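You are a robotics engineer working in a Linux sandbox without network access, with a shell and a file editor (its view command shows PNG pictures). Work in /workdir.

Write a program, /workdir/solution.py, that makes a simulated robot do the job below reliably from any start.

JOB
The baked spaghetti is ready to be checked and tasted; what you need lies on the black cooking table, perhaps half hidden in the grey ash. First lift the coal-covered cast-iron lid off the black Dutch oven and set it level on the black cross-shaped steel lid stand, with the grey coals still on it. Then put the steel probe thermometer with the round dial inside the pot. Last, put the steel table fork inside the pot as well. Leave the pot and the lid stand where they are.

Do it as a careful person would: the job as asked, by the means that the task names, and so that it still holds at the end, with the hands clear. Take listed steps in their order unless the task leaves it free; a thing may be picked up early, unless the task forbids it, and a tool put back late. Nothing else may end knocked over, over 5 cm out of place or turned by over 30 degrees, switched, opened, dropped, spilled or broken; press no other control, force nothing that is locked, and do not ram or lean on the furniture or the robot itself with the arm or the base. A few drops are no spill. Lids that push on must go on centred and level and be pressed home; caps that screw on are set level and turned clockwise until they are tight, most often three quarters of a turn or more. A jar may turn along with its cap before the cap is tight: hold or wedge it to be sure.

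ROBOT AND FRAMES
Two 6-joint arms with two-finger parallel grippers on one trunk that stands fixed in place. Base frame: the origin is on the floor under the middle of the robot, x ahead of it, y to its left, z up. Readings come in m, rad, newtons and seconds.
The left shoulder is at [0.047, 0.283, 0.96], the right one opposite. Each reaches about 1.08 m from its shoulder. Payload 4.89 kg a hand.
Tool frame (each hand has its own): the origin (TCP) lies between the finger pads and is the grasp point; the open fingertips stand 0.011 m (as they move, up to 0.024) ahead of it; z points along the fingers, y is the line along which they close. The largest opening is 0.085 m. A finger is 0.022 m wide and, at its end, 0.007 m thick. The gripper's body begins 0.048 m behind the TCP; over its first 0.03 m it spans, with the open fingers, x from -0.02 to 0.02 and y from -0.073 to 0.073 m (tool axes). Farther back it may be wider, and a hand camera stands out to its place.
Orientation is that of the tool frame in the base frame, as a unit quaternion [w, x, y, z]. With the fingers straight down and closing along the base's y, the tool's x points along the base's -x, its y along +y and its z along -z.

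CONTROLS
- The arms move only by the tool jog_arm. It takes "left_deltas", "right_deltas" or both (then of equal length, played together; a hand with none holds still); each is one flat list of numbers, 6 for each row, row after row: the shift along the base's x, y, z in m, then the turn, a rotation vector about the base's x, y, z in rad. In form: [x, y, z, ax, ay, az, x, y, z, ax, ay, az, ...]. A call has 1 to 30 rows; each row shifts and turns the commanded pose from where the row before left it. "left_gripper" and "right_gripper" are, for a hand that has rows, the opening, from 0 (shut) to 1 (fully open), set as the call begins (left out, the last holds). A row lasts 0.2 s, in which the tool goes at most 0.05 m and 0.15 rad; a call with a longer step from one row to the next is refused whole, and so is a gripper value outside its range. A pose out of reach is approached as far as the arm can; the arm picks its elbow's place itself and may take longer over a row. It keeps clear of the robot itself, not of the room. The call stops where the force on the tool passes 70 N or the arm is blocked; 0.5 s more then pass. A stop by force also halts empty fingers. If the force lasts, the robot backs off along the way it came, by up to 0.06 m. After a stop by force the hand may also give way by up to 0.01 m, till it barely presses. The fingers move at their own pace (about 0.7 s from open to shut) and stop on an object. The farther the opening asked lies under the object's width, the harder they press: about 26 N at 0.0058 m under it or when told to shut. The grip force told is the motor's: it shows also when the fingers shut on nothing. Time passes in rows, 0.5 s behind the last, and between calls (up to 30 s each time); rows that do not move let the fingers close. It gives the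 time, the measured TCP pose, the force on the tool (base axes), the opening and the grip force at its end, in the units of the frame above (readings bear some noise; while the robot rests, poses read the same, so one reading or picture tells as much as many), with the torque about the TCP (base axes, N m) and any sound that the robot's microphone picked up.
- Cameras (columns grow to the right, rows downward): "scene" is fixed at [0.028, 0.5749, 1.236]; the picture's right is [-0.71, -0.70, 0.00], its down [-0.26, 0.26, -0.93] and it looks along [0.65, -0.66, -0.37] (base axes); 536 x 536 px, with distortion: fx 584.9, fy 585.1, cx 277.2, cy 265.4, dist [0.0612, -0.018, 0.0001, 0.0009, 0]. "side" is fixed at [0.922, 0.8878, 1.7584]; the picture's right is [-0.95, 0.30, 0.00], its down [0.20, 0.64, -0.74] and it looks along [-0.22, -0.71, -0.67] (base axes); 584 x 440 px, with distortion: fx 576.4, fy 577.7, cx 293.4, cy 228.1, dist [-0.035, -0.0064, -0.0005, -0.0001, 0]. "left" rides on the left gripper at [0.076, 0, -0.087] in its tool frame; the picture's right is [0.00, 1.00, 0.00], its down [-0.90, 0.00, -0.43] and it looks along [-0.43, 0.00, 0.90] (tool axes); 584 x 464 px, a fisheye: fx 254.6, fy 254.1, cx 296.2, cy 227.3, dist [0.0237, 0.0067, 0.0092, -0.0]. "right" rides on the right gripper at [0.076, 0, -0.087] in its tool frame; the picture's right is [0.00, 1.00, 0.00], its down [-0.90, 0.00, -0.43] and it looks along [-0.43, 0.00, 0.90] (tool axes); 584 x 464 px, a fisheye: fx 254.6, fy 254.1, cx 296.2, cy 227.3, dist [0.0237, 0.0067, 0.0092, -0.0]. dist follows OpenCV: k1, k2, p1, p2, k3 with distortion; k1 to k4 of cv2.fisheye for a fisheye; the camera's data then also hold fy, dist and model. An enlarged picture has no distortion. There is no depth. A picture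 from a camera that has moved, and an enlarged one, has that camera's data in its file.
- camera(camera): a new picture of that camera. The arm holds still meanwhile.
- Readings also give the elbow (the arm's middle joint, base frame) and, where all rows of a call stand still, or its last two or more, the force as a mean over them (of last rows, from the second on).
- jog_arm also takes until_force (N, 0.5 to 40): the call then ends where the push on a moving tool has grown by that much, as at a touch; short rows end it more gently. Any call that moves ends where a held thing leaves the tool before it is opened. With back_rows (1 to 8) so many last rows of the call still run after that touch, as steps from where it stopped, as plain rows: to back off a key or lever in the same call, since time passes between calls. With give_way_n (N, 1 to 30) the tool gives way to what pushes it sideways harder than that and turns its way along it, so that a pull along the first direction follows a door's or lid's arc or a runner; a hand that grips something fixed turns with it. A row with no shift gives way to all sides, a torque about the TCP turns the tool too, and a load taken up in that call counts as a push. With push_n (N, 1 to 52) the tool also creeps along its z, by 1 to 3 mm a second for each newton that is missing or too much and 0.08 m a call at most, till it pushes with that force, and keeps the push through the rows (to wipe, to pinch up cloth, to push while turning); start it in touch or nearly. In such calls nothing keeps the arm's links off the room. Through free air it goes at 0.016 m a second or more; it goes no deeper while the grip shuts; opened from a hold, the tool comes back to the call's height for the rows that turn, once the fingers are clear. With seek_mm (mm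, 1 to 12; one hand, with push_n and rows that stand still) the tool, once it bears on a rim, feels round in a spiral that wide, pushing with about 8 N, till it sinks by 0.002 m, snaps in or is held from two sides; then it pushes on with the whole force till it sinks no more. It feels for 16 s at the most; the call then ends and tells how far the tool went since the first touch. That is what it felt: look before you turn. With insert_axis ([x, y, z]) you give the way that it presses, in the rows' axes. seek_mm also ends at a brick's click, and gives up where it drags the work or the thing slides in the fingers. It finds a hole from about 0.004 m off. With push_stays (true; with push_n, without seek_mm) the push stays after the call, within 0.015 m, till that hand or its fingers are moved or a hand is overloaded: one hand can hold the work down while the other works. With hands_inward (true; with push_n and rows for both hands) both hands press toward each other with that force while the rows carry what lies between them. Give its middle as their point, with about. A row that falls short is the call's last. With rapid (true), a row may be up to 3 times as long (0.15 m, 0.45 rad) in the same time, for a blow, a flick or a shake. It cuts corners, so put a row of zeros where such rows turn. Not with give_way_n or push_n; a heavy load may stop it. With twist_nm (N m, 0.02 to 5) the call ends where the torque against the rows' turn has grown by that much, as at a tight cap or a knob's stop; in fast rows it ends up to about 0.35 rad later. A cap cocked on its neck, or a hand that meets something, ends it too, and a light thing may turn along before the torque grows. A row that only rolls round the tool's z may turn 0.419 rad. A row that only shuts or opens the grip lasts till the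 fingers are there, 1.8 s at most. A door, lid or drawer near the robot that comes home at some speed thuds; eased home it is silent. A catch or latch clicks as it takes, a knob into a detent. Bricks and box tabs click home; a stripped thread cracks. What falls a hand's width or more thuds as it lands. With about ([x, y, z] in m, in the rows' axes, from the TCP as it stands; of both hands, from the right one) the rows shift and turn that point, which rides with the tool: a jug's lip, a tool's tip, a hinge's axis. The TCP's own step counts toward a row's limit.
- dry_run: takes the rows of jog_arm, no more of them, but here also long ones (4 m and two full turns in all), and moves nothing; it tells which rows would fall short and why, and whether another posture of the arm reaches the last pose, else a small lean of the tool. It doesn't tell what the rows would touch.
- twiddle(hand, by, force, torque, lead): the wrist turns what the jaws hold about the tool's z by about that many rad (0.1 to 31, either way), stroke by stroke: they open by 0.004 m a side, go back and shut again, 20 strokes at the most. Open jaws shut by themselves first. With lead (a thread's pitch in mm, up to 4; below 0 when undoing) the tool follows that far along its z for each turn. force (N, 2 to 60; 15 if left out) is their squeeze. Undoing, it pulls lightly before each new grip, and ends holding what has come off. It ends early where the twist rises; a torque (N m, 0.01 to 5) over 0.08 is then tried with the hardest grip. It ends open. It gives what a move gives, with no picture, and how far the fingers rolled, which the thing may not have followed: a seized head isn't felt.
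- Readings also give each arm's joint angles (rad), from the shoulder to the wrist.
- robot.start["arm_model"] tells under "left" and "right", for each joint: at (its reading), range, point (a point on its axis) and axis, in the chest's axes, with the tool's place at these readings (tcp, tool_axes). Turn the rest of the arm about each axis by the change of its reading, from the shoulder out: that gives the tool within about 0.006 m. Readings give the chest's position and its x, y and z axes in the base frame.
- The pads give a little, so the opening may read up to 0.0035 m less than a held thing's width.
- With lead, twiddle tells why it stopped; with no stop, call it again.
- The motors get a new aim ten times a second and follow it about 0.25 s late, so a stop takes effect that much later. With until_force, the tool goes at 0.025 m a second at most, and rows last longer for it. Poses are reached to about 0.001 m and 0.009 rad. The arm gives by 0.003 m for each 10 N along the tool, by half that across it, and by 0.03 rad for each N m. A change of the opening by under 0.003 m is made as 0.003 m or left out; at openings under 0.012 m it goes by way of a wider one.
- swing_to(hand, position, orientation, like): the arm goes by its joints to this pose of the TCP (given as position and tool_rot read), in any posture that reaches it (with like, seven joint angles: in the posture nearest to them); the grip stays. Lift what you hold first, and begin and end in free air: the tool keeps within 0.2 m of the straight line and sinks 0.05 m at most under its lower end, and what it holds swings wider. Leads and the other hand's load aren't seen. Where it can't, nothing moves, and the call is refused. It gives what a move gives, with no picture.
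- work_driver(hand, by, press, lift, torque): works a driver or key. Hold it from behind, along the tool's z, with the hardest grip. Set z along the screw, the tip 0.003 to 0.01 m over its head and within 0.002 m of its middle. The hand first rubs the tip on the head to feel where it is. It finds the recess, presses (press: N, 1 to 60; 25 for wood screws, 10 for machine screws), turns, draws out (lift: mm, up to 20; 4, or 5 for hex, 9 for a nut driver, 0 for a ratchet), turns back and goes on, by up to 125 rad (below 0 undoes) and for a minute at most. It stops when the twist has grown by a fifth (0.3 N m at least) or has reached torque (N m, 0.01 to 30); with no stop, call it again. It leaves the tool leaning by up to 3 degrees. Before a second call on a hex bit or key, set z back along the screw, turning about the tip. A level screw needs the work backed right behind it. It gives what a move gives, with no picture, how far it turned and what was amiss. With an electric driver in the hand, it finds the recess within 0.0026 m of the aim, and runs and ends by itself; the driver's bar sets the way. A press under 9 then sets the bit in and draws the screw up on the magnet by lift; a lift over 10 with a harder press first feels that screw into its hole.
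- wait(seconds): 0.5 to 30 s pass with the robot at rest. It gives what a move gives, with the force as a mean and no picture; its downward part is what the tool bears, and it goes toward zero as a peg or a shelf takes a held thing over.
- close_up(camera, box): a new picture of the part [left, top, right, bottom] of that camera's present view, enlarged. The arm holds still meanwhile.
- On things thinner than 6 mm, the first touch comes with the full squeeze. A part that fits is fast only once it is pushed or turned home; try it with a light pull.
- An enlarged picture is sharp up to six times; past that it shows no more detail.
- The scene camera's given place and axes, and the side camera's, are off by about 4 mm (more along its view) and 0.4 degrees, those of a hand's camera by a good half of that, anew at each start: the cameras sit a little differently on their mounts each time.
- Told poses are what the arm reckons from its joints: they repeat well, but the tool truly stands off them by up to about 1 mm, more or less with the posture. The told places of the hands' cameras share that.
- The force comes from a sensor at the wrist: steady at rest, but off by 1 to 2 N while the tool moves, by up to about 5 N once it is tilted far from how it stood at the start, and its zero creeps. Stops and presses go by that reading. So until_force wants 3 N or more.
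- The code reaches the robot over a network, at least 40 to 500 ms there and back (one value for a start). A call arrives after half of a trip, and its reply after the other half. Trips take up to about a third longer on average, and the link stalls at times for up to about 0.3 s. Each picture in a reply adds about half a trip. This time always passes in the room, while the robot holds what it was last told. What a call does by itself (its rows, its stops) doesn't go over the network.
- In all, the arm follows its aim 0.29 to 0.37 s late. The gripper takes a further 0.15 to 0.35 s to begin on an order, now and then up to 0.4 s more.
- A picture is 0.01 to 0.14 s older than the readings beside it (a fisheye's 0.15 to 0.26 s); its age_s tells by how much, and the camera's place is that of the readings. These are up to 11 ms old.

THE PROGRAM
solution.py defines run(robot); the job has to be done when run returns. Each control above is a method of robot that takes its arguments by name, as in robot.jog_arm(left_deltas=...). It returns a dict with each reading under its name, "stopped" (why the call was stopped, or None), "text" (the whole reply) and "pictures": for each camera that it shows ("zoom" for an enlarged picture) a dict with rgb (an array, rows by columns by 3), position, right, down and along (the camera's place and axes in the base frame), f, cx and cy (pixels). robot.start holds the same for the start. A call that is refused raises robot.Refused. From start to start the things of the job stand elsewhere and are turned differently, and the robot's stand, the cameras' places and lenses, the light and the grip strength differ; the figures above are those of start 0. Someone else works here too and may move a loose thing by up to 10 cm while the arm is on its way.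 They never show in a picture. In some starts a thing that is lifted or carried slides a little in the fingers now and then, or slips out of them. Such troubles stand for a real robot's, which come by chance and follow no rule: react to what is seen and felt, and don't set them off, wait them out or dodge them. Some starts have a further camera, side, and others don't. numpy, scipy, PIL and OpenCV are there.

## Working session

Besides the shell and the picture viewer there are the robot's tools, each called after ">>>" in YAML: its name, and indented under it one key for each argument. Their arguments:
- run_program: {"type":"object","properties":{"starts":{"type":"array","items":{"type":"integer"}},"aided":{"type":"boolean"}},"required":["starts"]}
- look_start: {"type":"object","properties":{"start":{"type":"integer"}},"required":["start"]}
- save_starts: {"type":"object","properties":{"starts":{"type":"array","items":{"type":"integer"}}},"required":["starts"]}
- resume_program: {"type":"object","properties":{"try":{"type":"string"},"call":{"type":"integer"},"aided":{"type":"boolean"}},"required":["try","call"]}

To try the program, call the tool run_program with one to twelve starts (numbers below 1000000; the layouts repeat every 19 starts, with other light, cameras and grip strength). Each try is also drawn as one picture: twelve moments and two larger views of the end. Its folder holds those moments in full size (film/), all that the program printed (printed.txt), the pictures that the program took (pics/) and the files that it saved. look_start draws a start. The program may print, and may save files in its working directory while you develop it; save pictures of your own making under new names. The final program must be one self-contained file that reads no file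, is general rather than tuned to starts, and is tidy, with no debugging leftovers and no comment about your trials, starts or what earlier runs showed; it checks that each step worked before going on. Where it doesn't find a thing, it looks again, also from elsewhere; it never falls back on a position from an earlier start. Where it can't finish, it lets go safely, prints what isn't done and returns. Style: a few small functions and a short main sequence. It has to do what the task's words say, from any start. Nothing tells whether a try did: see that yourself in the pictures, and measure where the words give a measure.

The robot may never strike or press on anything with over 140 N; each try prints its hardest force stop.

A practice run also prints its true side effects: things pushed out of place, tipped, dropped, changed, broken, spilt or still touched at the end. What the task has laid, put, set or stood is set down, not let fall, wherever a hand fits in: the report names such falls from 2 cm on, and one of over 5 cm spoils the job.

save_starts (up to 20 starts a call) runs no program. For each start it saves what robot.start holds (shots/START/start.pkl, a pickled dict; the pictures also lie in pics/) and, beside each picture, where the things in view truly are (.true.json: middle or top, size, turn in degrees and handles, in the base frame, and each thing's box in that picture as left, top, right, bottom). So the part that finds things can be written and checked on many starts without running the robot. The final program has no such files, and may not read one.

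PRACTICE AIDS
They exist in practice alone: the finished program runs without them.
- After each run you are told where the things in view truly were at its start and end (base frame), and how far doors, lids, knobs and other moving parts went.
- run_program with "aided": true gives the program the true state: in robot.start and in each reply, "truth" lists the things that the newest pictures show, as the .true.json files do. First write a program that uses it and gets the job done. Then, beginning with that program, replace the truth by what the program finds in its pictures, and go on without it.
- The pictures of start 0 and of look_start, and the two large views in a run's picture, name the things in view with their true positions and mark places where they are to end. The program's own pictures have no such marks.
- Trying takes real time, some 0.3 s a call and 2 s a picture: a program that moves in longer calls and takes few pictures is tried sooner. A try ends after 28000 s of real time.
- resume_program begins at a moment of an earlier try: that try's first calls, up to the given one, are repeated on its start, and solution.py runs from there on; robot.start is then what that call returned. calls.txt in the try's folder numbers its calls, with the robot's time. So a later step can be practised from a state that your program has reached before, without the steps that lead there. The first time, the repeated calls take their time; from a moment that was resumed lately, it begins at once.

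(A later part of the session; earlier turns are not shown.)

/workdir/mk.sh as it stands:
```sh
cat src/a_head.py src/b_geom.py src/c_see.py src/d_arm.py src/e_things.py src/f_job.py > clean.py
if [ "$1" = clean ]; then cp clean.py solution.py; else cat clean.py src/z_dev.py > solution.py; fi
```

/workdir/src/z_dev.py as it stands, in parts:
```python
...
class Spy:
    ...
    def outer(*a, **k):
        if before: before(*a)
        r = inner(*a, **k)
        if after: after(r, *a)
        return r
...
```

```bash
cd /workdir && cat src/c_see.py src/e_things.py; cat src/z_drop.py; cat rep.sh; sh mk.sh
```

```text
# ---------------------------------------------------------------- outlines
# An outline is a list of parts. A part holds pairs of points, the first of which looks lighter than the
# second; they lie that gap to either side of the thing's edge, as seen from the eye.

def flanks(line, radii, eye, gap):
    """The two edges of a light rod."""
    across = unit(np.cross(np.gradient(line, axis=0) / radii, (line - eye) / radii))
    normal = unit(across / radii)
    inward = np.minimum(gap, dot(radii * across, normal))[:, None]
    return [line + side * (radii * across + np.stack([-inward * normal, gap * normal])) for side in (1, -1)]


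def versus(points, *shifts):
    return np.hstack([np.stack([points, points + shift]) for shift in shifts])


def halves(parts):
    return [half for part in parts for half in np.array_split(part, 2, 1)]


def dark(parts):
    return [part[::-1] for part in parts]


def pads_outline(eye, gap):
    """The light side faces of the open pads, on a hand that points down."""
    edges = [(np.linspace([-0.011, 0.0425, 0.022], [-0.011, 0.0425, -0.007], 6), [-0.7, 0.7, 0]),
             (np.linspace([-0.011, 0.044, 0.0265], [-0.011, 0.048, 0.0265], 6), [-0.4, 0, -0.9])]
    return [[1, side, 1] * (edge + np.multiply.outer([[gap], [-gap]], normal))
            for side in (1, -1) for edge, normal in edges]


def ash_outline(eye, gap):
    """The light ash inside the lid's dark rim."""
    spokes = level(np.arange(0, 360, 10) * DEG)
    return np.split(np.stack([0.135 * spokes - 0.033 * UP, 0.162 * spokes - 0.022 * UP]), 6, 1)


def handle_outline(eye, gap):
    """The lid's dark arch and the three legs that stand up round it."""
    arc = level(np.linspace(15, 165, 15) * DEG)[:, [0, 2, 1]]
    arch = np.sign(arc) * np.abs(arc) ** 0.9 * [0.0345, 0, 0.05] - 0.0485 * UP
    legs = [0.085 * level(angle * DEG) - np.outer([0.025, 0.015, 0.005], UP) for angle in (90, 210, 330)]
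    return dark(halves(flanks(arch, 0.0047, eye, gap)) + [np.hstack(flanks(leg, 0.0083, eye, gap)) for leg in legs])


def stand_outline(eye, gap):
    arms = [np.outer(np.linspace(0.025, 0.1, 6), level(angle * DEG)) + 0.025 * UP for angle in (0, 90, 180, 270)]
    radii = np.array([0.0025, 0.0025, 0.013])
    return dark([flank for arm in arms for flank in flanks(arm, radii, eye, max(gap, 0.004))])


def thermometer_outline(eye, gap):
    """The stem slopes down to the table from the dial, whose top flat mirrors the sky."""
    stem = np.linspace([-0.038, 0, 0.022], [0.064, 0, 0.002], 8)
    flat = np.linspace([-0.057, -0.011, 0.0515], [-0.057, 0.011, 0.0515], 3)
    tip = versus(stem[-1:], [0.009 + gap, 0, 0], [0.025, 0, 0])
    dial = [versus(flat, [side * 0.01, 0, 0], [side * 0.03, 0, 0]) for side in (1, -1)]
    return [np.hstack(flanks(stem[1::2], 0.0016, eye, 0.007)), tip, *dial, *halves(flanks(stem, 0.0016, eye, gap))]


def shaft(first, last, count, eye, gap):
    """A stretch of the fork's flat shaft."""
    line = np.linspace([first, 0, 0.006], [last, 0, 0.006], count)
    widths = np.interp(line[:, 0], [-0.056, 0.014, 0.036], [0.0052, 0.0025, 0.01])
    return flanks(line, np.outer(widths, [1, 1, 0.2]), eye, gap)


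def haft_outline(eye, gap):
    """The end of the fork's handle, which may be all that shows beside the lid."""
    tip = np.array([[gap - 0.095, 0, 0.006]])
    ends = [versus(tip, [-2 * gap - 0.002, 0, 0]), versus(tip, [-0.012, 0, 0], [-0.025, 0, 0])]
    ends += [versus(tip, [0, side * 0.011, 0], [0, side * 0.02, 0]) for side in (1, -1)]
    return [np.hstack(shaft(-0.091, -0.044, 4, eye, 0.006)), *ends, *halves(shaft(-0.091, -0.036, 8, eye, gap))]


def fork_outline(eye, gap):
    tines = [np.array([[0.082, y, 0.014], [0.092, y, 0.018]]) for y in (-0.01, -0.0033, 0.0033, 0.01)]
    edges = np.hstack([flank for tine in tines for flank in flanks(tine, 0.0012, eye, min(gap, 0.002))])
    return haft_outline(eye, gap) + shaft(-0.025, 0.035, 6, eye, gap) + halves([edges])


# ---------------------------------------------------------------- fitting outlines to pictures

Fit = namedtuple('Fit', 'score place heading')


class View:
    """An enlarged, distortion-free picture that tells the brightness at points of the room."""

    def __init__(self, picture, shift):
        self.eye = picture['position'] + shift
        lens = np.array([[picture['f'], 0, picture['cx']], [0, picture['f'], picture['cy']], [0, 0, 1]])
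        self.matrix = lens @ [picture['right'], picture['down'], picture['along']]
        self.focal = picture['f']
        self.grey = picture['rgb'].mean(2, dtype=np.float32) + 8
        self.hidden = np.zeros_like(self.grey)

    def without_darkest(self, percent):
        """A copy in which that share of the picture is evened out, so that shades of black make no edges."""
        view = copy(self)
        view.grey, view.hidden = np.maximum(self.grey, np.percentile(self.grey, percent)), self.hidden.copy()
        return view

    def hide(self, top, height, top_radius, bottom_radius):
        """Leave out what a round, upright body covers."""
        spokes = level(np.arange(0, 360, 10) * DEG)
        seen = (top + np.vstack([top_radius * spokes, bottom_radius * spokes - height * UP]) - self.eye) @ self.matrix.T
        seen = seen[seen[:, 2] > 0.02]
        if len(seen):
            cv2.fillConvexPoly(self.hidden, cv2.convexHull(np.int32(seen[:, :2] / seen[:, 2:])), np.nan)

    def sampler(self, centre, blur):
        """A function that gives the log brightness at each offset from each place, NaN where unseen."""
        sigma = max(0.5, blur * self.focal / np.linalg.norm(centre - self.eye))
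        image = np.log(cv2.GaussianBlur(self.grey, (0, 0), sigma)) + self.hidden

        def brightness(places, offsets):
            places, offsets = np.float32(self.matrix @ (places - self.eye).T), np.float32(self.matrix @ offsets.T)
            u, v, w = places[:, None] + offsets[:, :, None]
            return cv2.remap(image, u / w, v / w, cv2.INTER_LINEAR, borderValue=np.nan)
        return brightness


def agreement(samplers, outlines, places):
    """How well all parts of an outline are seen at each place: 0 is chance, 1 a perfect fit."""
    total, seen = 0.03, 0.1  # a part that no view shows counts as a poor match
    for brightness, parts in zip(samplers, outlines):
        sizes = [part.shape[1] for part in parts]
        shares = np.float32(np.eye(len(parts)) / sizes).repeat(sizes, 1)
        light, shade = np.hstack(parts)
        contrast = np.tanh(3 * (brightness(places, light) - brightness(places, shade)))
        known = np.isfinite(contrast)
        total, seen = total + shares @ np.where(known, contrast, 0), seen + shares @ known
    return 1 - np.sqrt(np.mean((1 - total / seen) ** 2, 0))


def spread(centre, reach, step):
    return centre + step * np.arange(-round(reach / step), round(reach / step) + 1)


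def scan(views, outline, centre, reach, heading, swing, step, gap):
    """The best fit for each heading and each patch of a box. The outline's first part picks the places to try."""
    grid = np.stack(np.meshgrid(*(spread(c, r, step) for c, r in zip(centre, reach))), -1).reshape(-1, 3)
    samplers = [view.sampler(centre, gap / 2) for view in views]
    for turn in spread(heading, swing, 20 * step):
        spin = Rotation.from_euler('z', turn).as_matrix()
        outlines = [[part @ spin.T for part in outline((view.eye - centre) @ spin, gap)] for view in views]
        for patch in np.array_split(grid, 1 + len(grid) // 10000):
            likely = patch[np.argsort(agreement(samplers, [parts[:1] for parts in outlines], patch))[-800:]]
            scores = agreement(samplers, outlines, likely)
            yield Fit(scores.max(), likely[scores.argmax()], turn)


def distinct(fits, apart):
    """The fits, best first, without those that lie near a better one."""
    kept = []
    for found in sorted(fits, key=lambda found: -found.score):
        if all(np.linalg.norm(found.place - better.place) > apart for better in kept):
            kept.append(found)
    return kept


def fit(views, outline, centre, reach, heading=0.0, swing=np.pi, step=0.004, finest=0.001):
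    """Search a box of places and a range of headings, coarsely first; the best fits, best first."""
    gap = step
    fits = distinct(scan(views, outline, centre, reach, heading, swing, step, gap), 0.02)[:12]
    while step > finest:
        step /= 2
        gap, reach, swing = min(gap, max(step, 0.0015)), np.minimum(reach, 4 * step), min(swing, 40 * step)
        fits = distinct([finer for _, place, turn in fits
                         for finer in scan(views, outline, place, reach, turn, swing, step, gap)], 0.02)
    return fits


def in_best_view(views, outline, found):
    """A fit to several views, rated by the one that shows it best."""
    if len(views) == 1:
        return found
    alone = [fit([view], outline, found.place, [0.004, 0.004, 0], found.heading, 0.04, 0.001, 0.0005) for view in views]
    return found._replace(score=max(fits[0].score for fits in alone))


# ---------------------------------------------------------------- things

class Thing:
    """Place and heading tell where a thing was last seen, views in which pictures, and steady that it had not moved."""

    place, heading, views, steady = None, 0.0, [], False
    height, symmetry, darkest = TABLE_HEIGHT, 1, 0

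    def __init__(self, room):
        self.room = room

    def match(self, views, centre, reach, outline=None):
        """Two views never agree exactly, so with two the height is left free."""
        box = [reach, reach, 0.008 * (len(views) > 1)]
        return fit(views, outline or self.outline, centre, box, swing=np.pi / self.symmetry)

    def take(self, found):
        self.place, self.heading = np.array([*found.place[:2], self.height]), found.heading


class Lid(Thing):
    """Its place is the middle of the handle bar."""

    name, sure, size = 'lid', 0.65, 0.08
    height = TABLE_HEIGHT + BAR_ON_POT
    outline = staticmethod(handle_outline)

    def match(self, views, centre, reach):
        middles = fit(views, ash_outline, centre, [reach, reach, 0.064], swing=0, step=0.008, finest=0.004)
        if len(views) == 1:
            return middles
        return fit(views, handle_outline, middles[0].place, [0.015] * 3, step=0.003, finest=0.0005)

    def take(self, found):
        self.height = found.place[2]
        super().take(found)

    def rings(self):
        return [post(self.place - 0.008 * UP, LID_RADIUS)]


class Stand(Thing):
    name, sure, symmetry = 'lid stand', 0.62, 4
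    outline = staticmethod(stand_outline)

    def rings(self):
        spots = product(np.linspace(0.015, 0.1, 7), self.heading + np.arange(4) * np.pi / 2)
        return [post(self.place + out * level(angle) + 0.037 * UP, 0.005) for out, angle in spots]


class Utensil(Thing):
    """A long thing whose place is on the table under its middle.

    Its body is a row of posts (along, radius, height). It is pinched at the point hold (along, height), which then
    lies that depth ahead of the TCP. The hand follows its slope, takes one of the rolls, and may lean about the
    line along which it closes. Up to its berth in front of the stand, it lies well within the table.
    """

    def footing(self, place, heading):
        return place + np.outer(self.body[:, 0], level(heading))

    def rings(self):
        feet = self.footing(self.place, self.heading)
        return [post(foot + height * UP, radius) for foot, (_, radius, height) in zip(feet, self.body)]

    def grasp(self, place, heading, lean, roll):
        pose = tool_pose(place + self.hold[0] * level(heading) + self.hold[1] * UP, heading, self.slope, roll)
        pose[:3, :3] = pose[:3, :3] @ Rotation.from_euler('y', lean).as_matrix()
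        return drawn_back(pose, self.depth)


class Thermometer(Utensil):
    """It is pinched by the faces of its dial, above the stem."""

    name, sure, size = 'thermometer', 0.8, 0.11
    outline = staticmethod(thermometer_outline)
    body = np.linspace([-0.06, 0.03, 0.052], [0.064, 0.008, 0.008], 7)
    hold, depth, opening, berth = (-0.063, 0.026), 0.032, 0.05, 0.14
    slope, rolls, leans = -11 * DEG, [-np.pi / 2, np.pi / 2], np.arange(-60, 61, 15) * DEG


class Fork(Utensil):
    """It is pinched near the handle's end, where the fingers may reach down past the table's edge."""

    name, sure, size, darkest = 'fork', 0.66, 0.11, 40
    outline = staticmethod(haft_outline)
    body = np.vstack([[-0.082, 0.025, 0.012], np.linspace([-0.07, 0.008, 0.012], [0.09, 0.014, 0.022], 8)])
    hold, depth, opening, berth = (-0.082, 0.006), 0.011, 0.04, 0.165
    slope, rolls, leans = 0.0, [0, np.pi], np.array([-28, -24, -20, -12, 0, 12, 20, 24, 28]) * DEG

    def match(self, views, centre, reach):
        """The handle alone will do where it points under the lid. Flat steel may shine in one view only."""
        fits = [(fork_outline, found) for found in super().match(views, centre, reach, fork_outline)[:4]]
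        if self.room.lid_is_off():
            fits += [(haft_outline, found) for found in super().match(views, centre, reach)[:4]
                     if span(found.place + 0.085 * level(found.heading) - self.room.lid.place) < LID_RADIUS]
        return distinct([in_best_view(views, *pair) for pair in fits], 0.02)


# ---------------------------------------------------------------- finding things

OVERVIEWS = [((0.82, 0.23), (0.82, -0.23)), ((0.75, 0.42), (0.75, 0.0), (0.75, -0.42)), ((0.95, 0.15), (0.95, -0.3))]


class Room:
    """The arms, and what is known of the things on the table."""

    def __init__(self, robot):
        self.arms = [Arm(robot, 'left'), Arm(robot, 'right')]
        self.lid, self.stand, self.thermometer, self.fork = Lid(self), Stand(self), Thermometer(self), Fork(self)
        self.pot, self.overviews = None, {}

    def locate_pot(self):
        """The pot stands under the lid, which can lie no lower than its seat."""
        self.pot = np.array([*self.lid.place[:2], TABLE_HEIGHT])
        self.lid.place[2] = max(self.lid.place[2], TABLE_HEIGHT + BAR_ON_POT)

    def lid_is_off(self):
        return span(self.lid.place - self.pot) > LID_RADIUS

    def on_table(self, place):
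        return self.pot is None or abs(place[0] - self.pot[0]) < TABLE_DEPTH - POT_INSIDE

    def rings(self, *things):
        """The pot and the things as obstacles."""
        wall = self.pot + POT_RIM * UP, POT_INSIDE, POT_OUTSIDE
        return [wall] + [ring for thing in things for ring in thing.rings()]

    def bring(self, arm, pose):
        """Swing one arm to a pose, with the other out of its way."""
        for other in self.arms:
            if other is not arm:
                other.park()
        arm.swing(pose)

    def look(self, target, radius, height, turn=0.0):
        """A picture from that height over the target, by the nearer hand, as steep as its reach allows."""
        arm = min(self.arms, key=lambda arm: span(target - arm.base))
        heading = bearing(target - arm.base) + turn
        for tilt in np.array([26, 32, 38, 44, 50]) * DEG:
            pose = tool_pose(target, heading, tilt - 8 * DEG)
            pose = shifted(pose, height * (UP - np.tan(tilt) * level(heading)) - pose[:3, :3] @ CAMERA)
            if arm.margin(pose[None], []) > 0.02:
                break
        self.bring(arm, pose)
        return arm.view(target, radius)

    def masked(self, views, thing):
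        """The views as they suit a thing; for the others, without the pot and the lid, which may hide them."""
        views = [view.without_darkest(thing.darkest) for view in views]
        for view in views if thing is not self.lid else []:
            view.hide(self.pot + POT_RIM * UP, POT_RIM - 0.02, POT_OUTSIDE - 0.015, POT_BOTTOM)
            view.hide(self.lid.place - 0.02 * UP, 0.03, LID_RADIUS + 0.003, LID_RADIUS + 0.003)
        return views


def guesses(room, thing):
    """Where to look for a thing: where it was, then at its likeliest places in one overview after another."""
    if thing.place is not None:
        yield thing.place
        room.overviews.clear()
    for spots in OVERVIEWS:
        fits = []
        for spot in spots:
            if spot not in room.overviews:
                room.overviews[spot] = room.look(np.array([*spot, TABLE_HEIGHT + 0.05]), 0.4, 0.54)
            fits += thing.match(room.masked([room.overviews[spot]], thing), np.array([*spot, thing.height]), 0.38)
        yield from [found.place for found in distinct(fits, 0.08) if room.on_table(found.place)][:3]


def find(room, thing):
    """Look at each guess from two sides. A match that is only fair counts once other guesses have proved worse."""
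    best = Fit(0.0, None, None)
    height = max(0.33, VIEW_LEVEL - thing.height)
    for number, guess in enumerate(guesses(room, thing)):
        views = room.masked([room.look(guess, 0.18, height, turn * DEG) for turn in (-50, 50)], thing)
        found = thing.match(views, guess, 0.1)[0]
        if found.score > best.score:
            best, thing.views = found, views
        if best.score > thing.sure - 0.025 * min(number, 5):
            thing.steady = thing.place is not None and span(best.place - thing.place) < 0.008
            return thing.take(best)
    raise Unfinished(f'the {thing.name} was not found')


def look_again(room, arm, thing, *lookouts):
    """From just before the thing, make sure that it is still there, and sharpen its place."""
    for pose in lookouts:
        arm.go(pose)
        near = room.masked([arm.view(thing.place, thing.size)], thing)
        seen = fit(near, thing.outline, thing.place, [0.016, 0.016, 0], thing.heading, 0.12, step=0.002)[0]
        if seen.score > 0.55 and span(seen.place - thing.place) < 0.008:
            if thing is room.lid:
                views = thing.views + near
                seen = fit(views, thing.outline, thing.place, [0.006] * 3, thing.heading, 0.06, 0.001, 0.0005)[0]
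            return thing.take(seen)
    if not thing.steady:
        raise Setback(f'the {thing.name} is not seen where it was')



# ---- dev only: let go of each utensil once on its way up, to exercise the recovery
_carry, DROPPED = carry, set()
def carry(arm, thing, *poses):
    if thing.name in DROPPED or thing.name not in DROP: return _carry(arm, thing, *poses)
    DROPPED.add(thing.name)
    h = np.random.default_rng(int(arm.lens['rgb'].sum()) + len(thing.name)).uniform(0.02, 0.17)
    _carry(arm, thing, *poses[:2], shifted(poses[1], h * UP))
    thing.place[:2] += (poses[1] - poses[0])[:2, 3]
    note('## DROP', thing.name, 'from %.3f' % h, 'at', thing.place)
    arm.jog(np.zeros((4, 6)), **{arm.side + '_gripper': 0.25}); arm.jog(np.zeros((4, 6)), **{arm.side + '_gripper': 0.0})
    r = arm.robot.camera(camera='scene'); t = TRUTH[NAMES[thing.name]]
    note('## LIES', thing.name, t['centre'], t['yaw'], t.get('tilt'), 'from pot', np.subtract(t['centre'], ROOM[0].pot)[:2], 'from stand', np.subtract(t['centre'], ROOM[0].stand.place)[:2])
    raise Setback('the test dropped the ' + thing.name)
# usage: sh rep.sh 027  -> short report of each start
for d in runs/$1_start*; do echo "== ${d#runs/}"; grep -E '^## (found|again)|fit [23] [^a]|fit 1 (handle|haft|thermometer [0-9.]* [^|]*$)|REFUSED|MOVED|hand\)' $d/trace.txt | python3 -c "
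import sys,re
o=[]
for l in sys.stdin:
    l=l.strip()
    if l.startswith('fit'): o.append(l.split()[2][:2]+l.split()[1]+':'+l.split()[3][1:])
    elif l.startswith('##'): o.append('['+' '.join(l.split('ERR')[1].replace('[','').replace(']','').split())+']' if 'ERR' in l else '[?]')
    elif 'changed by as much' in l: o.append('T'+re.search(r'\[(.*?)\]',l).group(1).split()[2][1:])
    else: o.append('\n   '+l[:170]+'\n')
print(' '.join(o))"; done
```

>>> run_program:
  starts: [201]
  aided: true

```text
start 201: the program ran to its end; ended at 417 s after 206 calls; force stops 0; side effects: none; picture: runs/040_start201/film.png
truly, at the start (base frame, m): dutch oven lid middle [0.756, -0.323, 0.863], turned -3.0 degrees; lid stand top top [0.77, 0.16, 0.737], turned -135.0 degrees; probe thermometer middle [0.57, -0.071, 0.714], turned -90.0 degrees; dutch oven middle [0.755, -0.324, 0.777], turned -3.0 degrees; fork middle [0.61, 0.205, 0.71], turned 0.0 degrees; ashed coal middle [0.638, -0.272, 0.86], turned 102.0 degrees; ashed coal middle [0.672, -0.225, 0.857], turned 69.0 degrees; ashed coal middle [0.627, -0.331, 0.857], turned 26.0 degrees; ashed coal middle [0.678, -0.326, 0.86], turned -168.0 degrees; ashed coal middle [0.712, -0.285, 0.858], turned -56.0 degrees; ashed coal middle [0.727, -0.236, 0.861], turned -170.0 degrees; ashed coal middle [0.635, -0.382, 0.862], turned 89.0 degrees; ashed coal middle [0.74, -0.191, 0.857], turned 160.0 degrees; ashed coal middle [0.723, -0.38, 0.86], turned -117.0 degrees; ashed coal middle [0.673, -0.418, 0.856], turned -23.0 degrees; wire bail middle [0.762, -0.229, 0.835], turned to -0.0 degrees (shut 0.0, open 90.0)
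truly, at the end (base frame, m): dutch oven lid middle [0.756, -0.323, 0.863], turned -3.0 degrees; lid stand top top [0.77, 0.16, 0.737], turned -135.0 degrees; probe thermometer middle [0.57, -0.071, 0.714], turned -90.0 degrees; dutch oven middle [0.755, -0.324, 0.777], turned -3.0 degrees; fork middle [0.61, 0.205, 0.71], turned 0.0 degrees; ashed coal middle [0.636, -0.382, 0.862], turned 89.0 degrees
truly, parts that move: wire bail turns from 0 (shut) to 90 (open) degrees: -0 at the start, -0 to -0 on the way, -0 at the end; thermometer needle turns from -83 (shut) to 186 (open) degrees: -0.6 at the start, -0.6 to -0.6 on the way, -0.6 at the end
Trying again, as the right arm was stopped on its way.
Trying again, as the right arm was stopped on its way.
Trying again, as the right arm was stopped on its way.
Trying again, as the right arm was stopped on its way.
Trying again, as the right arm was stopped on its way.
Trying again, as the right arm was stopped on its way.
Not done: lid on its stand, thermometer in the pot, fork in the pot (every attempt at the lid failed)
```

```bash
cd /workdir && head -90 runs/040_start201/trace.txt | cut -c1-200
```

```text
  1.6 swing l [0.419 0.5   1.22 ] f [ 0.  -0.4  0.3] g 0.0853 
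   fit 1 pads 0.92 [0.424 0.499 1.217] 0
  4.5 swing r [ 0.42 -0.5   1.22] f [ 0.3  0.8 -0.6] g 0.0853 
   fit 1 pads 0.91 [ 0.42  -0.501  1.218] 0
  8.1 swing l [0.66  0.27  1.231] f [-0.4 -0.1  0.6] g 0.0853 
   fit 1 ash 0.50 [0.748 0.01  0.807] 0 | 0.50 [0.728 0.206 0.831] 0 | 0.49 [0.676 0.166 0.939] 0
 11.0 swing l [0.419 0.5   1.221] f [ 0.  -0.5 -0.3] g 0.0853 
 12.7 swing r [ 0.661 -0.27   1.231] f [-0.8 -0.2  0.1] g 0.0853 
   fit 1 ash 0.93 [ 0.76  -0.326  0.871] 0 | 0.47 [0.668 0.158 0.939] 0 | 0.47 [ 0.736 -0.082  0.831] 0
 16.0 swing r [ 0.714 -0.284  1.141] f [-1.1 -0.6  1.3] g 0.0853 
 20.3 swing r [ 0.727 -0.378  1.142] f [0.2 0.4 0.4] g 0.0853 
   fit 2 ash 0.96 [ 0.756 -0.322  0.875] 0
   fit 2 handle 0.79 [ 0.756 -0.325  0.885] -3 | 0.33 [ 0.764 -0.316  0.865] -9 | 0.23 [ 0.741 -0.316  0.862] -160
## found lid [ 0.756 -0.325  0.885] -3 ERR [-0.4 -1.6 -1.5] -0.0
   fit 1 thermometer 0.56 [0.554 0.155 0.7  ] -91 | 0.55 [ 0.554 -0.069  0.7  ] -92 | 0.54 [0.719 0.398 0.7  ] 5
   fit 1 thermometer 0.91 [ 0.571 -0.073  0.7  ] -91 | 0.57 [ 0.638 -0.494  0.7  ] -176 | 0.51 [0.554 0.114 0.7  ] -91
 26.2 swing r [ 0.469 -0.045  1.061] f [-0.6 -0.9  1.3] g 0.0853 
 30.8 swing r [ 0.56  -0.178  1.061] f [0.2 1.5 0.6] g 0.0853 
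   fit 2 thermometer 0.96 [ 0.571 -0.071  0.697] -91 | 0.50 [ 0.572 -0.028  0.704] -89 | 0.50 [ 0.549 -0.067  0.694] -85
## found thermometer [ 0.571 -0.071  0.7  ] -91 ERR [ 1. -0.  0.] -0.5
   fit 1 fork 0.77 [0.612 0.205 0.7  ] 0 | 0.57 [0.755 0.399 0.7  ] 0 | 0.54 [0.547 0.206 0.7  ] 179
   fit 1 fork 0.51 [0.554 0.135 0.7  ] 88 | 0.45 [0.645 0.152 0.7  ] 144 | 0.42 [0.497 0.027 0.7  ] 165
 36.0 swing r [ 0.42 -0.5   1.22] f [0.1 0.9 0.8] g 0.0853 
 38.7 swing l [0.578 0.306 1.06 ] f [-0.3  0.5 -0.4] g 0.0853 
 43.3 swing l [0.519 0.155 1.061] f [ 0.1 -0.1  0.9] g 0.0853 
   fit 2 fork 0.72 [0.612 0.204 0.698] 0 | 0.49 [0.541 0.204 0.7  ] 180 | 0.42 [0.553 0.133 0.695] 91
      single fork 0.72 -> 0.76 [0.612 0.204 0.698]
      single fork 0.49 -> 0.44 [0.541 0.204 0.7  ]
      single fork 0.42 -> 0.38 [0.553 0.133 0.695]
      single fork 0.37 -> 0.34 [0.559 0.203 0.682]
## found fork [0.612 0.204 0.7  ] 0 ERR [ 2. -1.  0.] 0.0
   fit 1 stand 0.83 [0.768 0.162 0.7  ] 0 | 0.38 [0.468 0.605 0.7  ] 15 | 0.37 [0.763 0.608 0.7  ] -1
   fit 1 stand 0.81 [0.768 0.157 0.7  ] 0 | 0.48 [ 0.746 -0.478  0.7  ] 11 | 0.45 [ 0.777 -0.485  0.7  ] 30
 49.3 swing l [0.732 0.262 1.061] f [ 0.2  0.  -0.1] g 0.0853 
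 53.8 swing l [0.676 0.11  1.061] f [ 0.3 -0.3  0.3] g 0.0853 
   fit 2 stand 0.82 [0.77  0.16  0.697] 0 | 0.25 [0.786 0.148 0.699] 10 | 0.23 [0.754 0.218 0.705] -18
## found lid stand [0.77 0.16 0.7 ] 0 ERR [-0.  0.  0.] 0.0
## plan lid right [-90. -90.  66.  50.]
 58.3 swing l [0.419 0.501 1.22 ] f [0.6 0.2 0.1] g 0.0853 
 60.3 swing r [ 0.755 -0.331  1.053] f [ 0.2 -1.5  2.1] g 0.0853 
 63.0 jog_a r [ 0.757 -0.302  0.96 ] f [ 0.1 -1.9  3. ] g 0.0853 
   fit 1 handle 0.87 [ 0.755 -0.322  0.887] -2
   fit 3 handle 0.69 [ 0.756 -0.324  0.886] -3
## again lid [ 0.756 -0.324  0.886] -3 ERR [ 0.1 -1.1 -1.5] -0.0
 68.3 jog_a r [ 0.756 -0.332  0.924] f [ 0.  -1.4  2.1] g 0.0853 
   BAR [ 0.2 33.4 18.2] tilt 0 tq [0.33, -0.06, -0.01]
 71.6 jog_a r [ 0.755 -0.357  0.902] f [-0.2 -0.9  2.4] g 0.0853 
   BAR [  0.5  33.  -17.9] tilt 0 tq [0.34, -0.06, 0.03]
 77.1 jog_a r [ 0.755 -0.365  0.904] f [ 0.3 -1.5  2.9] g 0.0853 
   BAR [  1.   34.1 -30.3] tilt 0 tq [0.44, -0.02, -0.03]
 80.8 jog_a r [ 0.754 -0.368  0.901] f [0.3 0.3 2.4] g 0.0853 ight hand): the force on the tool changed by as much as was asked; the
   BAR [  0.8  32.6 -34.4] tilt 0 tq [0.52, -0.03, 0.01]
 82.3 jog_a r [ 0.754 -0.369  0.902] f [ 0.4  1.9 -1.3] g 0.0865 
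   BAR [  0.8  34.2 -34.2] tilt 0 tq [0.37, 0.01, 0.03]
 83.6 jog_a r [ 0.754 -0.368  0.902] f [0.5 2.  0. ] g 0.0853 
   BAR [  0.5  33.5 -33.8] tilt 0 tq [0.39, -0.02, 0.03]
 85.3 jog_a r [ 0.754 -0.368  0.902] f [0.3 1.8 0.2] g 0.0853 
   BAR [  0.5  33.5 -33.8] tilt 0 tq [0.41, -0.03, 0.05]
 89.2 jog_a r [ 0.755 -0.359  0.902] f [ 0.2 -1.8  1.8] g 0.0853 
   BAR [  1.3  34.3 -18.1] tilt 0 tq [0.33, -0.01, -0.03]
 91.7 jog_a r [ 0.757 -0.333  0.923] f [ 0.  -1.3  2.1] g 0.0853 
   BAR [ 1.5 33.  17.9] tilt 0 tq [0.34, -0.02, 0.0]
 94.7 jog_a r [ 0.758 -0.304  0.96 ] f [ 0.6 -1.5  2.6] g 0.0853 
 99.8 jog_a r [ 0.757 -0.333  1.053] f [ 0.5 -1.1  2.3] g 0.0853 
101.3 swing r [ 0.71  -0.283  1.157] f [ 0.  -0.5  1. ] g 0.0853 
105.7 swing r [ 0.723 -0.376  1.158] f [-0.7  0.6 -0.2] g 0.0853 
   fit 2 ash 0.96 [ 0.756 -0.32   0.875] 0
   fit 2 handle 0.79 [ 0.755 -0.325  0.885] -3 | 0.34 [ 0.763 -0.316  0.865] -9 | 0.30 [ 0.772 -0.333  0.897] 161
## found lid [ 0.755 -0.325  0.885] -3 ERR [-0.6 -1.6 -1.9] -0.0
109.8 swing r [ 0.42  -0.501  1.22 ] f [0.1 0.3 0.1] g 0.0853 
111.5 swing l [0.734 0.259 1.061] f [ 0.4  0.2 -0.5] g 0.0853 
115.9 swing l [0.678 0.107 1.061] f [ 0.1 -0.3  0.5] g 0.0853 
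   fit 2 stand 0.82 [0.77  0.16  0.696] 0 | 0.25 [0.727 0.217 0.687] -41 | 0.24 [0.755 0.148 0.708] 9
## found lid stand [0.77 0.16 0.7 ] 0 ERR [-0.  0.  0.] 0.0
## plan lid right [-90. -90.  66.  50.]
120.5 swing l [0.42  0.501 1.22 ] f [0.  0.3 0.2] g 0.0853 
122.4 swing r [ 0.756 -0.332  1.051] f [-0.1 -0.8  2.3] g 0.0853 
125.1 jog_a r [ 0.757 -0.303  0.959] f [ 0.4 -0.9  2.4] g 0.0853 
   fit 1 handle 0.86 [ 0.755 -0.323  0.885] -3
   fit 3 handle 0.69 [ 0.756 -0.324  0.886] -3
## again lid [ 0.756 -0.324  0.886] -3 ERR [-0.1 -0.6 -1.4] -0.0
131.3 jog_a r [ 0.755 -0.331  0.924] f [ 0.6 -1.1  2.8] g 0.0853 
   BAR [-0.1 32.8 19.1] tilt 0 tq [0.38, 0.02, -0.07]
134.6 jog_a r [ 0.755 -0.356  0.903] f [ 0.2 -1.2  2.5] g 0.0853 
   BAR [  0.6  32.6 -17. ] tilt 0 tq [0.36, 0.01, -0.03]
140.1 jog_a r [ 0.754 -0.365  0.904] f [-0.2 -2.   2.5] g 0.0853 
   BAR [  0.3  33.8 -30.4] tilt 0 tq [0.42, -0.02, 0.02]
143.9 jog_a r [ 0.754 -0.368  0.901] f [-0.8  0.6  0.2] g 0.0853 ight hand): the force on the tool changed by as much as was asked; the
   BAR [  0.3  32.9 -34.5] tilt 0 tq [0.32, -0.03, 0.11]
145.4 jog_a r [ 0.754 -0.369  0.903] f [ 0.6  2.2 -2.2] g 0.0859 
```

```bash
cd /workdir && ls runs/040_start201 && sed -n 36,56p runs/040_start201/calls.txt | cut -c1-400; grep -n "" runs/040_start201/trace.txt | sed -n 90,140p | cut -c1-200 | grep -v fit
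```

```text
calls.txt
film
film.png
log.pkl
pics
printed.txt
solution.py
trace.txt
36 53.8 s swing_to
37 54.8 s wait
38 54.9 s close_up
39 58.3 s swing_to
40 60.3 s swing_to
41 63.0 s jog_arm
42 64.0 s wait
43 64.1 s close_up
44 68.3 s jog_arm
45 71.6 s jog_arm
46 77.1 s jog_arm
47 80.8 s jog_arm
48 82.3 s jog_arm
49 83.6 s jog_arm
50 85.3 s jog_arm
51 89.2 s jog_arm
52 91.7 s jog_arm
53 94.7 s jog_arm
54 99.8 s jog_arm
55 101.3 s swing_to
56 102.4 s wait
90:145.4 jog_a r [ 0.754 -0.369  0.903] f [ 0.6  2.2 -2.2] g 0.0859 
91:   BAR [  0.7  34.7 -33.9] tilt 0 tq [0.23, 0.03, 0.0]
92:146.7 jog_a r [ 0.754 -0.368  0.903] f [1.3 2.2 1.5] g 0.0853 
93:   BAR [  0.7  34.1 -32.9] tilt 0 tq [0.42, -0.05, -0.01]
94:148.4 jog_a r [ 0.754 -0.368  0.903] f [1.9 1.4 0.9] g 0.0853 
95:   BAR [  0.6  34.1 -33. ] tilt 0 tq [0.36, -0.03, -0.08]
96:152.2 jog_a r [ 0.754 -0.358  0.903] f [ 0.6 -1.5  2.4] g 0.0853 
97:   BAR [  0.2  34.7 -17.5] tilt 0 tq [0.39, 0.0, -0.08]
98:154.7 jog_a r [ 0.756 -0.333  0.922] f [ 0.  -0.8  1.6] g 0.0853 
99:   BAR [ 0.7 32.3 17.7] tilt 0 tq [0.22, -0.03, -0.03]
100:157.6 jog_a r [ 0.757 -0.304  0.958] f [ 0.  -0.8  2.3] g 0.0853 
101:162.7 jog_a r [ 0.755 -0.333  1.052] f [ 0.2 -1.5  1.9] g 0.0853 
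102:164.2 swing r [ 0.711 -0.283  1.158] f [-0.3 -0.6  0.5] g 0.0853 
103:168.5 swing r [ 0.723 -0.377  1.158] f [0.1 0.2 0. ] g 0.0853 
106:## found lid [ 0.755 -0.324  0.886] -3 ERR [-0.6 -1.4 -1.1] -0.0
107:171.8 swing r [ 0.419 -0.5    1.22 ] f [-0.2  0.7  0. ] g 0.0853 
108:173.4 swing l [0.734 0.26  1.06 ] f [-0.5  0.1 -0.7] g 0.0853 
109:177.9 swing l [0.679 0.108 1.061] f [-0.2  0.3  0.1] g 0.0853 
111:## found lid stand [0.769 0.161 0.7  ] 0 ERR [-1.  1.  0.] 0.0
112:## plan lid right [-90. -90.  66.  50.]
113:183.2 swing l [0.42 0.5  1.22] f [ 0.1  0.4 -0.2] g 0.0853 
114:185.1 swing r [ 0.755 -0.331  1.052] f [ 0.5 -1.4  3.2] g 0.0853 
115:187.8 jog_a r [ 0.756 -0.302  0.96 ] f [-0.1 -1.4  2.9] g 0.0853 
118:## again lid [ 0.756 -0.324  0.885] -3 ERR [-0.1 -0.9 -1.6] -0.0
119:193.1 jog_a r [ 0.756 -0.331  0.923] f [ 0.5 -1.1  2.4] g 0.0853 
120:   BAR [ 0.4 32.2 18.5] tilt 0 tq [0.36, 0.02, -0.07]
121:196.4 jog_a r [ 0.754 -0.357  0.902] f [ 0.1 -1.2  3.2] g 0.0853 
122:   BAR [  0.2  32.9 -18. ] tilt 0 tq [0.44, -0.03, -0.02]
123:201.9 jog_a r [ 0.754 -0.365  0.903] f [ 0.  -1.8  3.1] g 0.0853 
124:   BAR [  0.7  33.2 -30.3] tilt 0 tq [0.5, -0.03, 0.0]
125:205.5 jog_a r [ 0.754 -0.368  0.901] f [ 0.6 -1.1  1. ] g 0.0853 ight hand): the force on the tool changed by as much as was asked; the
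126:   BAR [  0.7  32.6 -34.3] tilt 0 tq [0.4, -0.01, -0.04]
127:207.0 jog_a r [ 0.754 -0.367  0.903] f [-0.4  1.  -1.7] g 0.0856 
128:   BAR [  0.7  34.4 -32.7] tilt 0 tq [0.26, 0.04, 0.07]
129:208.3 jog_a r [ 0.754 -0.368  0.903] f [1.6 3.  2.4] g 0.0853 
130:   BAR [  0.5  34.1 -33. ] tilt 0 tq [0.53, -0.05, -0.02]
131:210.0 jog_a r [ 0.754 -0.368  0.903] f [1.6 3.1 2.1] g 0.0853 
132:   BAR [  0.5  34.1 -33. ] tilt 0 tq [0.46, -0.05, -0.02]
133:213.8 jog_a r [ 0.755 -0.359  0.901] f [ 0.3 -1.   3.2] g 0.0853 
134:   BAR [  0.6  33.8 -19.4] tilt 0 tq [0.4, -0.01, -0.01]
135:216.3 jog_a r [ 0.756 -0.334  0.922] f [ 0.2 -1.1  2. ] g 0.0853 
136:   BAR [ 0.8 32.3 16.4] tilt 0 tq [0.29, -0.03, -0.01]
137:219.4 jog_a r [ 0.757 -0.304  0.957] f [ 0.4 -1.4  2.6] g 0.0853 
138:224.5 jog_a r [ 0.756 -0.334  1.051] f [-0.4 -1.4  1.2] g 0.0853 
139:226.1 swing r [ 0.71  -0.283  1.158] f [-0.9 -1.   0.7] g 0.0853 
140:230.5 swing r [ 0.724 -0.376  1.158] f [0.4 1.1 0.2] g 0.0853 
```

```bash
cd /workdir && cat > solution.py <<'EOF'
import numpy as np
def run(robot):
    print(robot.start['text'][:600])
    count = int(np.pi / 2 * 0.062 / (0.2 * 0.03)) + 1
    shares = -np.diff(np.cos(np.linspace(0, np.pi, count + 1))) / 2
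    rows = np.outer([*shares, 0, 0], [0.002, 0.003, 0.062, 0, 0, 0])
    for k in range(2):
        r = robot.jog_arm(right_deltas=rows.ravel().tolist())
        print(repr(r['stopped'])); print(r['text'][:1500])
        if not r['stopped']: break
EOF
```

```text
(no output)
```

>>> resume_program:
  try: "runs/040_start201"
  call: 47
  aided: true

```text
start 201: the program ran to its end; ended at 85 s after 1 calls; force stops 0; side effects: dutch oven lid is still touched; picture: runs/041_start201/film.png
truly, at the start (base frame, m): dutch oven lid middle [0.756, -0.323, 0.863], turned -3.0 degrees; lid stand top top [0.77, 0.16, 0.737], turned -135.0 degrees; probe thermometer middle [0.57, -0.071, 0.714], turned -90.0 degrees; dutch oven middle [0.755, -0.324, 0.777], turned -3.0 degrees; fork middle [0.61, 0.205, 0.71], turned 0.0 degrees; ashed coal middle [0.638, -0.272, 0.86], turned 102.0 degrees; ashed coal middle [0.672, -0.225, 0.857], turned 69.0 degrees; ashed coal middle [0.627, -0.331, 0.857], turned 26.0 degrees; ashed coal middle [0.678, -0.326, 0.86], turned -168.0 degrees; ashed coal middle [0.712, -0.285, 0.858], turned -56.0 degrees; ashed coal middle [0.727, -0.236, 0.861], turned -170.0 degrees; ashed coal middle [0.635, -0.382, 0.862], turned 89.0 degrees; ashed coal middle [0.74, -0.191, 0.857], turned 160.0 degrees; ashed coal middle [0.723, -0.38, 0.86], turned -117.0 degrees; ashed coal middle [0.673, -0.418, 0.856], turned -23.0 degrees; wire bail middle [0.762, -0.229, 0.835], turned to -0.0 degrees (shut 0.0, open 90.0)
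truly, at the end (base frame, m): dutch oven lid middle [0.759, -0.326, 0.91], turned -3.0 degrees; lid stand top top [0.77, 0.16, 0.737], turned -135.0 degrees; probe thermometer middle [0.57, -0.071, 0.714], turned -90.0 degrees; dutch oven middle [0.755, -0.324, 0.777], turned -3.0 degrees; fork middle [0.61, 0.205, 0.71], turned 0.0 degrees; ashed coal middle [0.726, -0.383, 0.908], turned -118.0 degrees; ashed coal middle [0.794, -0.371, 0.907], turned 84.0 degrees; ashed coal middle [0.769, -0.419, 0.909], turned 38.0 degrees; ashed coal middle [0.829, -0.334, 0.909], turned 100.0 degrees; ashed coal middle [0.681, -0.329, 0.905], turned -169.0 degrees; ashed coal middle [0.726, -0.45, 0.908], turned 146.0 degrees; ashed coal middle [0.822, -0.434, 0.912], turned 72.0 degrees; ashed coal middle [0.716, -0.289, 0.903], turned -57.0 degrees; ashed coal middle [0.676, -0.421, 0.903], turned -23.0 degrees; ashed coal middle [0.806, -0.276, 0.908], turned -149.0 degrees; ashed coal middle [0.867, -0.402, 0.909], turned -28.0 degrees
truly, parts that move: wire bail turns from 0 (shut) to 90 (open) degrees: -0 at the start, -0 to -0 on the way, -0 at the end
time_s: 80.8
left_position: [0.4196, 0.5012, 1.2202]
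left_tool_rot: [0.0, -0.002, 1.0, 0.001]
left_force: [0.3, 0.2, 0.2]
left_wrist_torque: [-0.01, 0.04, 0.0]
left_finger_gap: 0.0853
left_grasp_force: 0.1
left_joint angles: [-0.592, -0.325, 0.0, 1.641, 1.316, 1.573, -0.588]
left_elbow: [-0.0491, 0.3379, 1.363]
right_position: [0.7544, -0.3683, 0.9008]
right_tool_rot: [-0.013, 0.023, 0.851, -0.525]
right_force: [0.3, 0.3, 2.4]
right_wrist_torque: [0.52, -0.03, 0.01]
right_finger_gap: 0.0853
right_grasp_force: 0.5
right_joint angles: [0.183, 0.826, 0.0, 1.269, 1.66, 2.623, 0.492]
right_elbow: [
None
time_s: 85.3
left_position: [0.4207, 0.5007, 1.2199]
left_tool_rot: [-0.001, -0.003, 1.0, 0.001]
left_force: [0.4, -0.2, 0.3]
left_mean force: [0.25, 0.02, 0.11]
left_wrist_torque: [0.03, 0.06, 0.0]
left_finger_gap: 0.0853
left_grasp_force: 0.0
left_joint angles: [-0.592, -0.325, 0.0, 1.641, 1.316, 1.573, -0.588]
left_elbow: [-0.0491, 0.3379, 1.363]
right_position: [0.7575, -0.3689, 0.9547]
right_tool_rot: [-0.015, 0.022, 0.839, -0.544]
right_force: [0.1, -1.9, -33.3]
right_mean force: [0.19, -2.13, -33.42]
right_wrist_torque: [-1.12, 0.03, -0.04]
right_finger_gap: 0.0856
right_grasp_force: 1.5
right_joint angles: [0.188, 0.785, 0.0, 1.204, 1.496, 2.662, 0.543]
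right_elbow: [0.3539, -0.3572, 1.2611]
right joints allow a turn about the tool's z of: [0.0, -2.094]
chest position: [0.0006, -0.0004, 0.9601]
chest axes: [[1.0, 0.0, -0.0009], [0.0, 1.0, 0.0004], [0.0009, -0.0004, 1.0]]
```

```bash
cd /workdir && cat > solution.py <<'EOF'
import numpy as np
def run(robot):
    print(repr(robot.start['stopped'])); print('\n'.join(l for l in robot.start['text'].split('\n') if not l.startswith('left')))
    print(robot.start.get('arm_model', {}).get('right', {}).get('range'))
EOF
```

```text
(no output)
```

>>> resume_program:
  try: "runs/040_start201"
  call: 48

```text
start 201: the program ran to its end; ended at 82 s after 0 calls; force stops 0; side effects: dutch oven lid is still touched; picture: runs/042_start201/film.png
truly, at the start (base frame, m): dutch oven lid middle [0.756, -0.323, 0.863], turned -3.0 degrees; lid stand top top [0.77, 0.16, 0.737], turned -135.0 degrees; probe thermometer middle [0.57, -0.071, 0.714], turned -90.0 degrees; dutch oven middle [0.755, -0.324, 0.777], turned -3.0 degrees; fork middle [0.61, 0.205, 0.71], turned 0.0 degrees; ashed coal middle [0.638, -0.272, 0.86], turned 102.0 degrees; ashed coal middle [0.672, -0.225, 0.857], turned 69.0 degrees; ashed coal middle [0.627, -0.331, 0.857], turned 26.0 degrees; ashed coal middle [0.678, -0.326, 0.86], turned -168.0 degrees; ashed coal middle [0.712, -0.285, 0.858], turned -56.0 degrees; ashed coal middle [0.727, -0.236, 0.861], turned -170.0 degrees; ashed coal middle [0.635, -0.382, 0.862], turned 89.0 degrees; ashed coal middle [0.74, -0.191, 0.857], turned 160.0 degrees; ashed coal middle [0.723, -0.38, 0.86], turned -117.0 degrees; ashed coal middle [0.673, -0.418, 0.856], turned -23.0 degrees; wire bail middle [0.762, -0.229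, 0.835], turned to -0.0 degrees (shut 0.0, open 90.0)
truly, at the end (base frame, m): dutch oven lid middle [0.756, -0.323, 0.863], turned -3.0 degrees; lid stand top top [0.77, 0.16, 0.737], turned -135.0 degrees; probe thermometer middle [0.57, -0.071, 0.714], turned -90.0 degrees; dutch oven middle [0.755, -0.324, 0.777], turned -3.0 degrees; fork middle [0.61, 0.205, 0.71], turned 0.0 degrees; ashed coal middle [0.723, -0.38, 0.86], turned -117.0 degrees; ashed coal middle [0.791, -0.367, 0.858], turned 85.0 degrees; ashed coal middle [0.767, -0.415, 0.859], turned 38.0 degrees; ashed coal middle [0.826, -0.33, 0.861], turned 101.0 degrees; ashed coal middle [0.724, -0.447, 0.858], turned 147.0 degrees; ashed coal middle [0.678, -0.326, 0.86], turned -168.0 degrees; ashed coal middle [0.82, -0.43, 0.86], turned 72.0 degrees; ashed coal middle [0.712, -0.285, 0.858], turned -56.0 degrees; ashed coal middle [0.673, -0.418, 0.856], turned -23.0 degrees; ashed coal middle [0.803, -0.271, 0.861], turned -148.0 degrees; ashed coal middle [0.865, -0.397, 0.858], turned -28.0 degrees
truly, parts that move: wire bail turns from 0 (shut) to 90 (open) degrees: -0 at the start, -0 to -0 on the way, -0 at the end
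None
time_s: 82.3
right_position: [0.7543, -0.3688, 0.9025]
right_tool_rot: [-0.015, 0.021, 0.849, -0.527]
right_force: [0.4, 1.9, -1.3]
right_wrist_torque: [0.37, 0.01, 0.03]
right_finger_gap: 0.0865
right_grasp_force: 3.0
right_joint angles: [0.183, 0.827, 0.0, 1.265, 1.648, 2.628, 0.497]
right_elbow: [0.3661, -0.3559, 1.2481]
right hand out of reach, approached as far as the arm can: row 4 (row 4: the arm would meet the robot's body; short by 0.003 m and 0.0 rad)
right joints allow a turn about the tool's z of: [0.0, -2.094]
chest position: [0.0001, -0.0001, 0.9602]
chest axes: [[1.0, 0.0, -0.0001], [0.0, 1.0, 0.0], [0.0001, 0.0, 1.0]]
[[-2.96706, 2.96706], [-1.65806, 1.95477], [0.0, 0.0], [0.03491, 2.86234], [-1.15192, 4.76475], [-2.96706, 2.96706], [-3.05433, 3.05433]]
```

```bash
cd /workdir && cat > solution.py <<'EOF'
import numpy as np, re, pickle
from scipy.spatial.transform import Rotation as Ro
def run(robot):
    m = robot.start['arm_model']['right']
    P, A, at = np.array(m['point']), np.array(m['axis']), np.array(m['at'])
    def fk(q):
        R, t = np.eye(3), np.zeros(3)
        for p, a, d in zip(P, A, q - at):
            r = Ro.from_rotvec(a * d).as_matrix()
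            t = t + R @ (p - r @ p); R = R @ r
        return R @ m['tcp'] + t, R
    q0 = np.array(robot.start['right_joint angles'])
    print(q0, at)
    out = []
    for q5 in (0.6, 1.57, 2.5):
      for end in (2.95, 0.12):
        for q7 in np.arange(-2.8, 2.81, 0.35):
            qa = q0.copy(); qa[4] = q5; qa[6] = q7
            qs = [q0 + (qa - q0) * s for s in (0, .25, .5, .75, 1)]
            sweep = np.concatenate([[1.57 + (end - 1.57) * .2], np.linspace(1.57 + (end - 1.57) * .35, end, 25)])
            for q6 in sweep:
                q = qa.copy(); q[5] = q6; qs.append(q)
            F = [fk(q) for q in qs]
            rows = [[*(b[0] - a[0]), *Ro.from_matrix(b[1] @ a[1].T).as_rotvec()] for a, b in zip(F, F[1:])]
            t = robot.dry_run(right_deltas=np.ravel(rows).tolist())['text']
            k = re.search(r'row[s]? (\d+)', t)
            if not out or (k and not any(o[3] for o in out)): print(t[:500])
            first = qs[int(k.group(1))][5] if k else None
            out.append((q5, end, q7, first, t))
        print(q5, end, ' '.join('%.2f' % o[3] if o[3] else '-' for o in out[-17:]))
    pickle.dump(out, open('self.pkl', 'wb'))
EOF
```

```text
(no output)
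```

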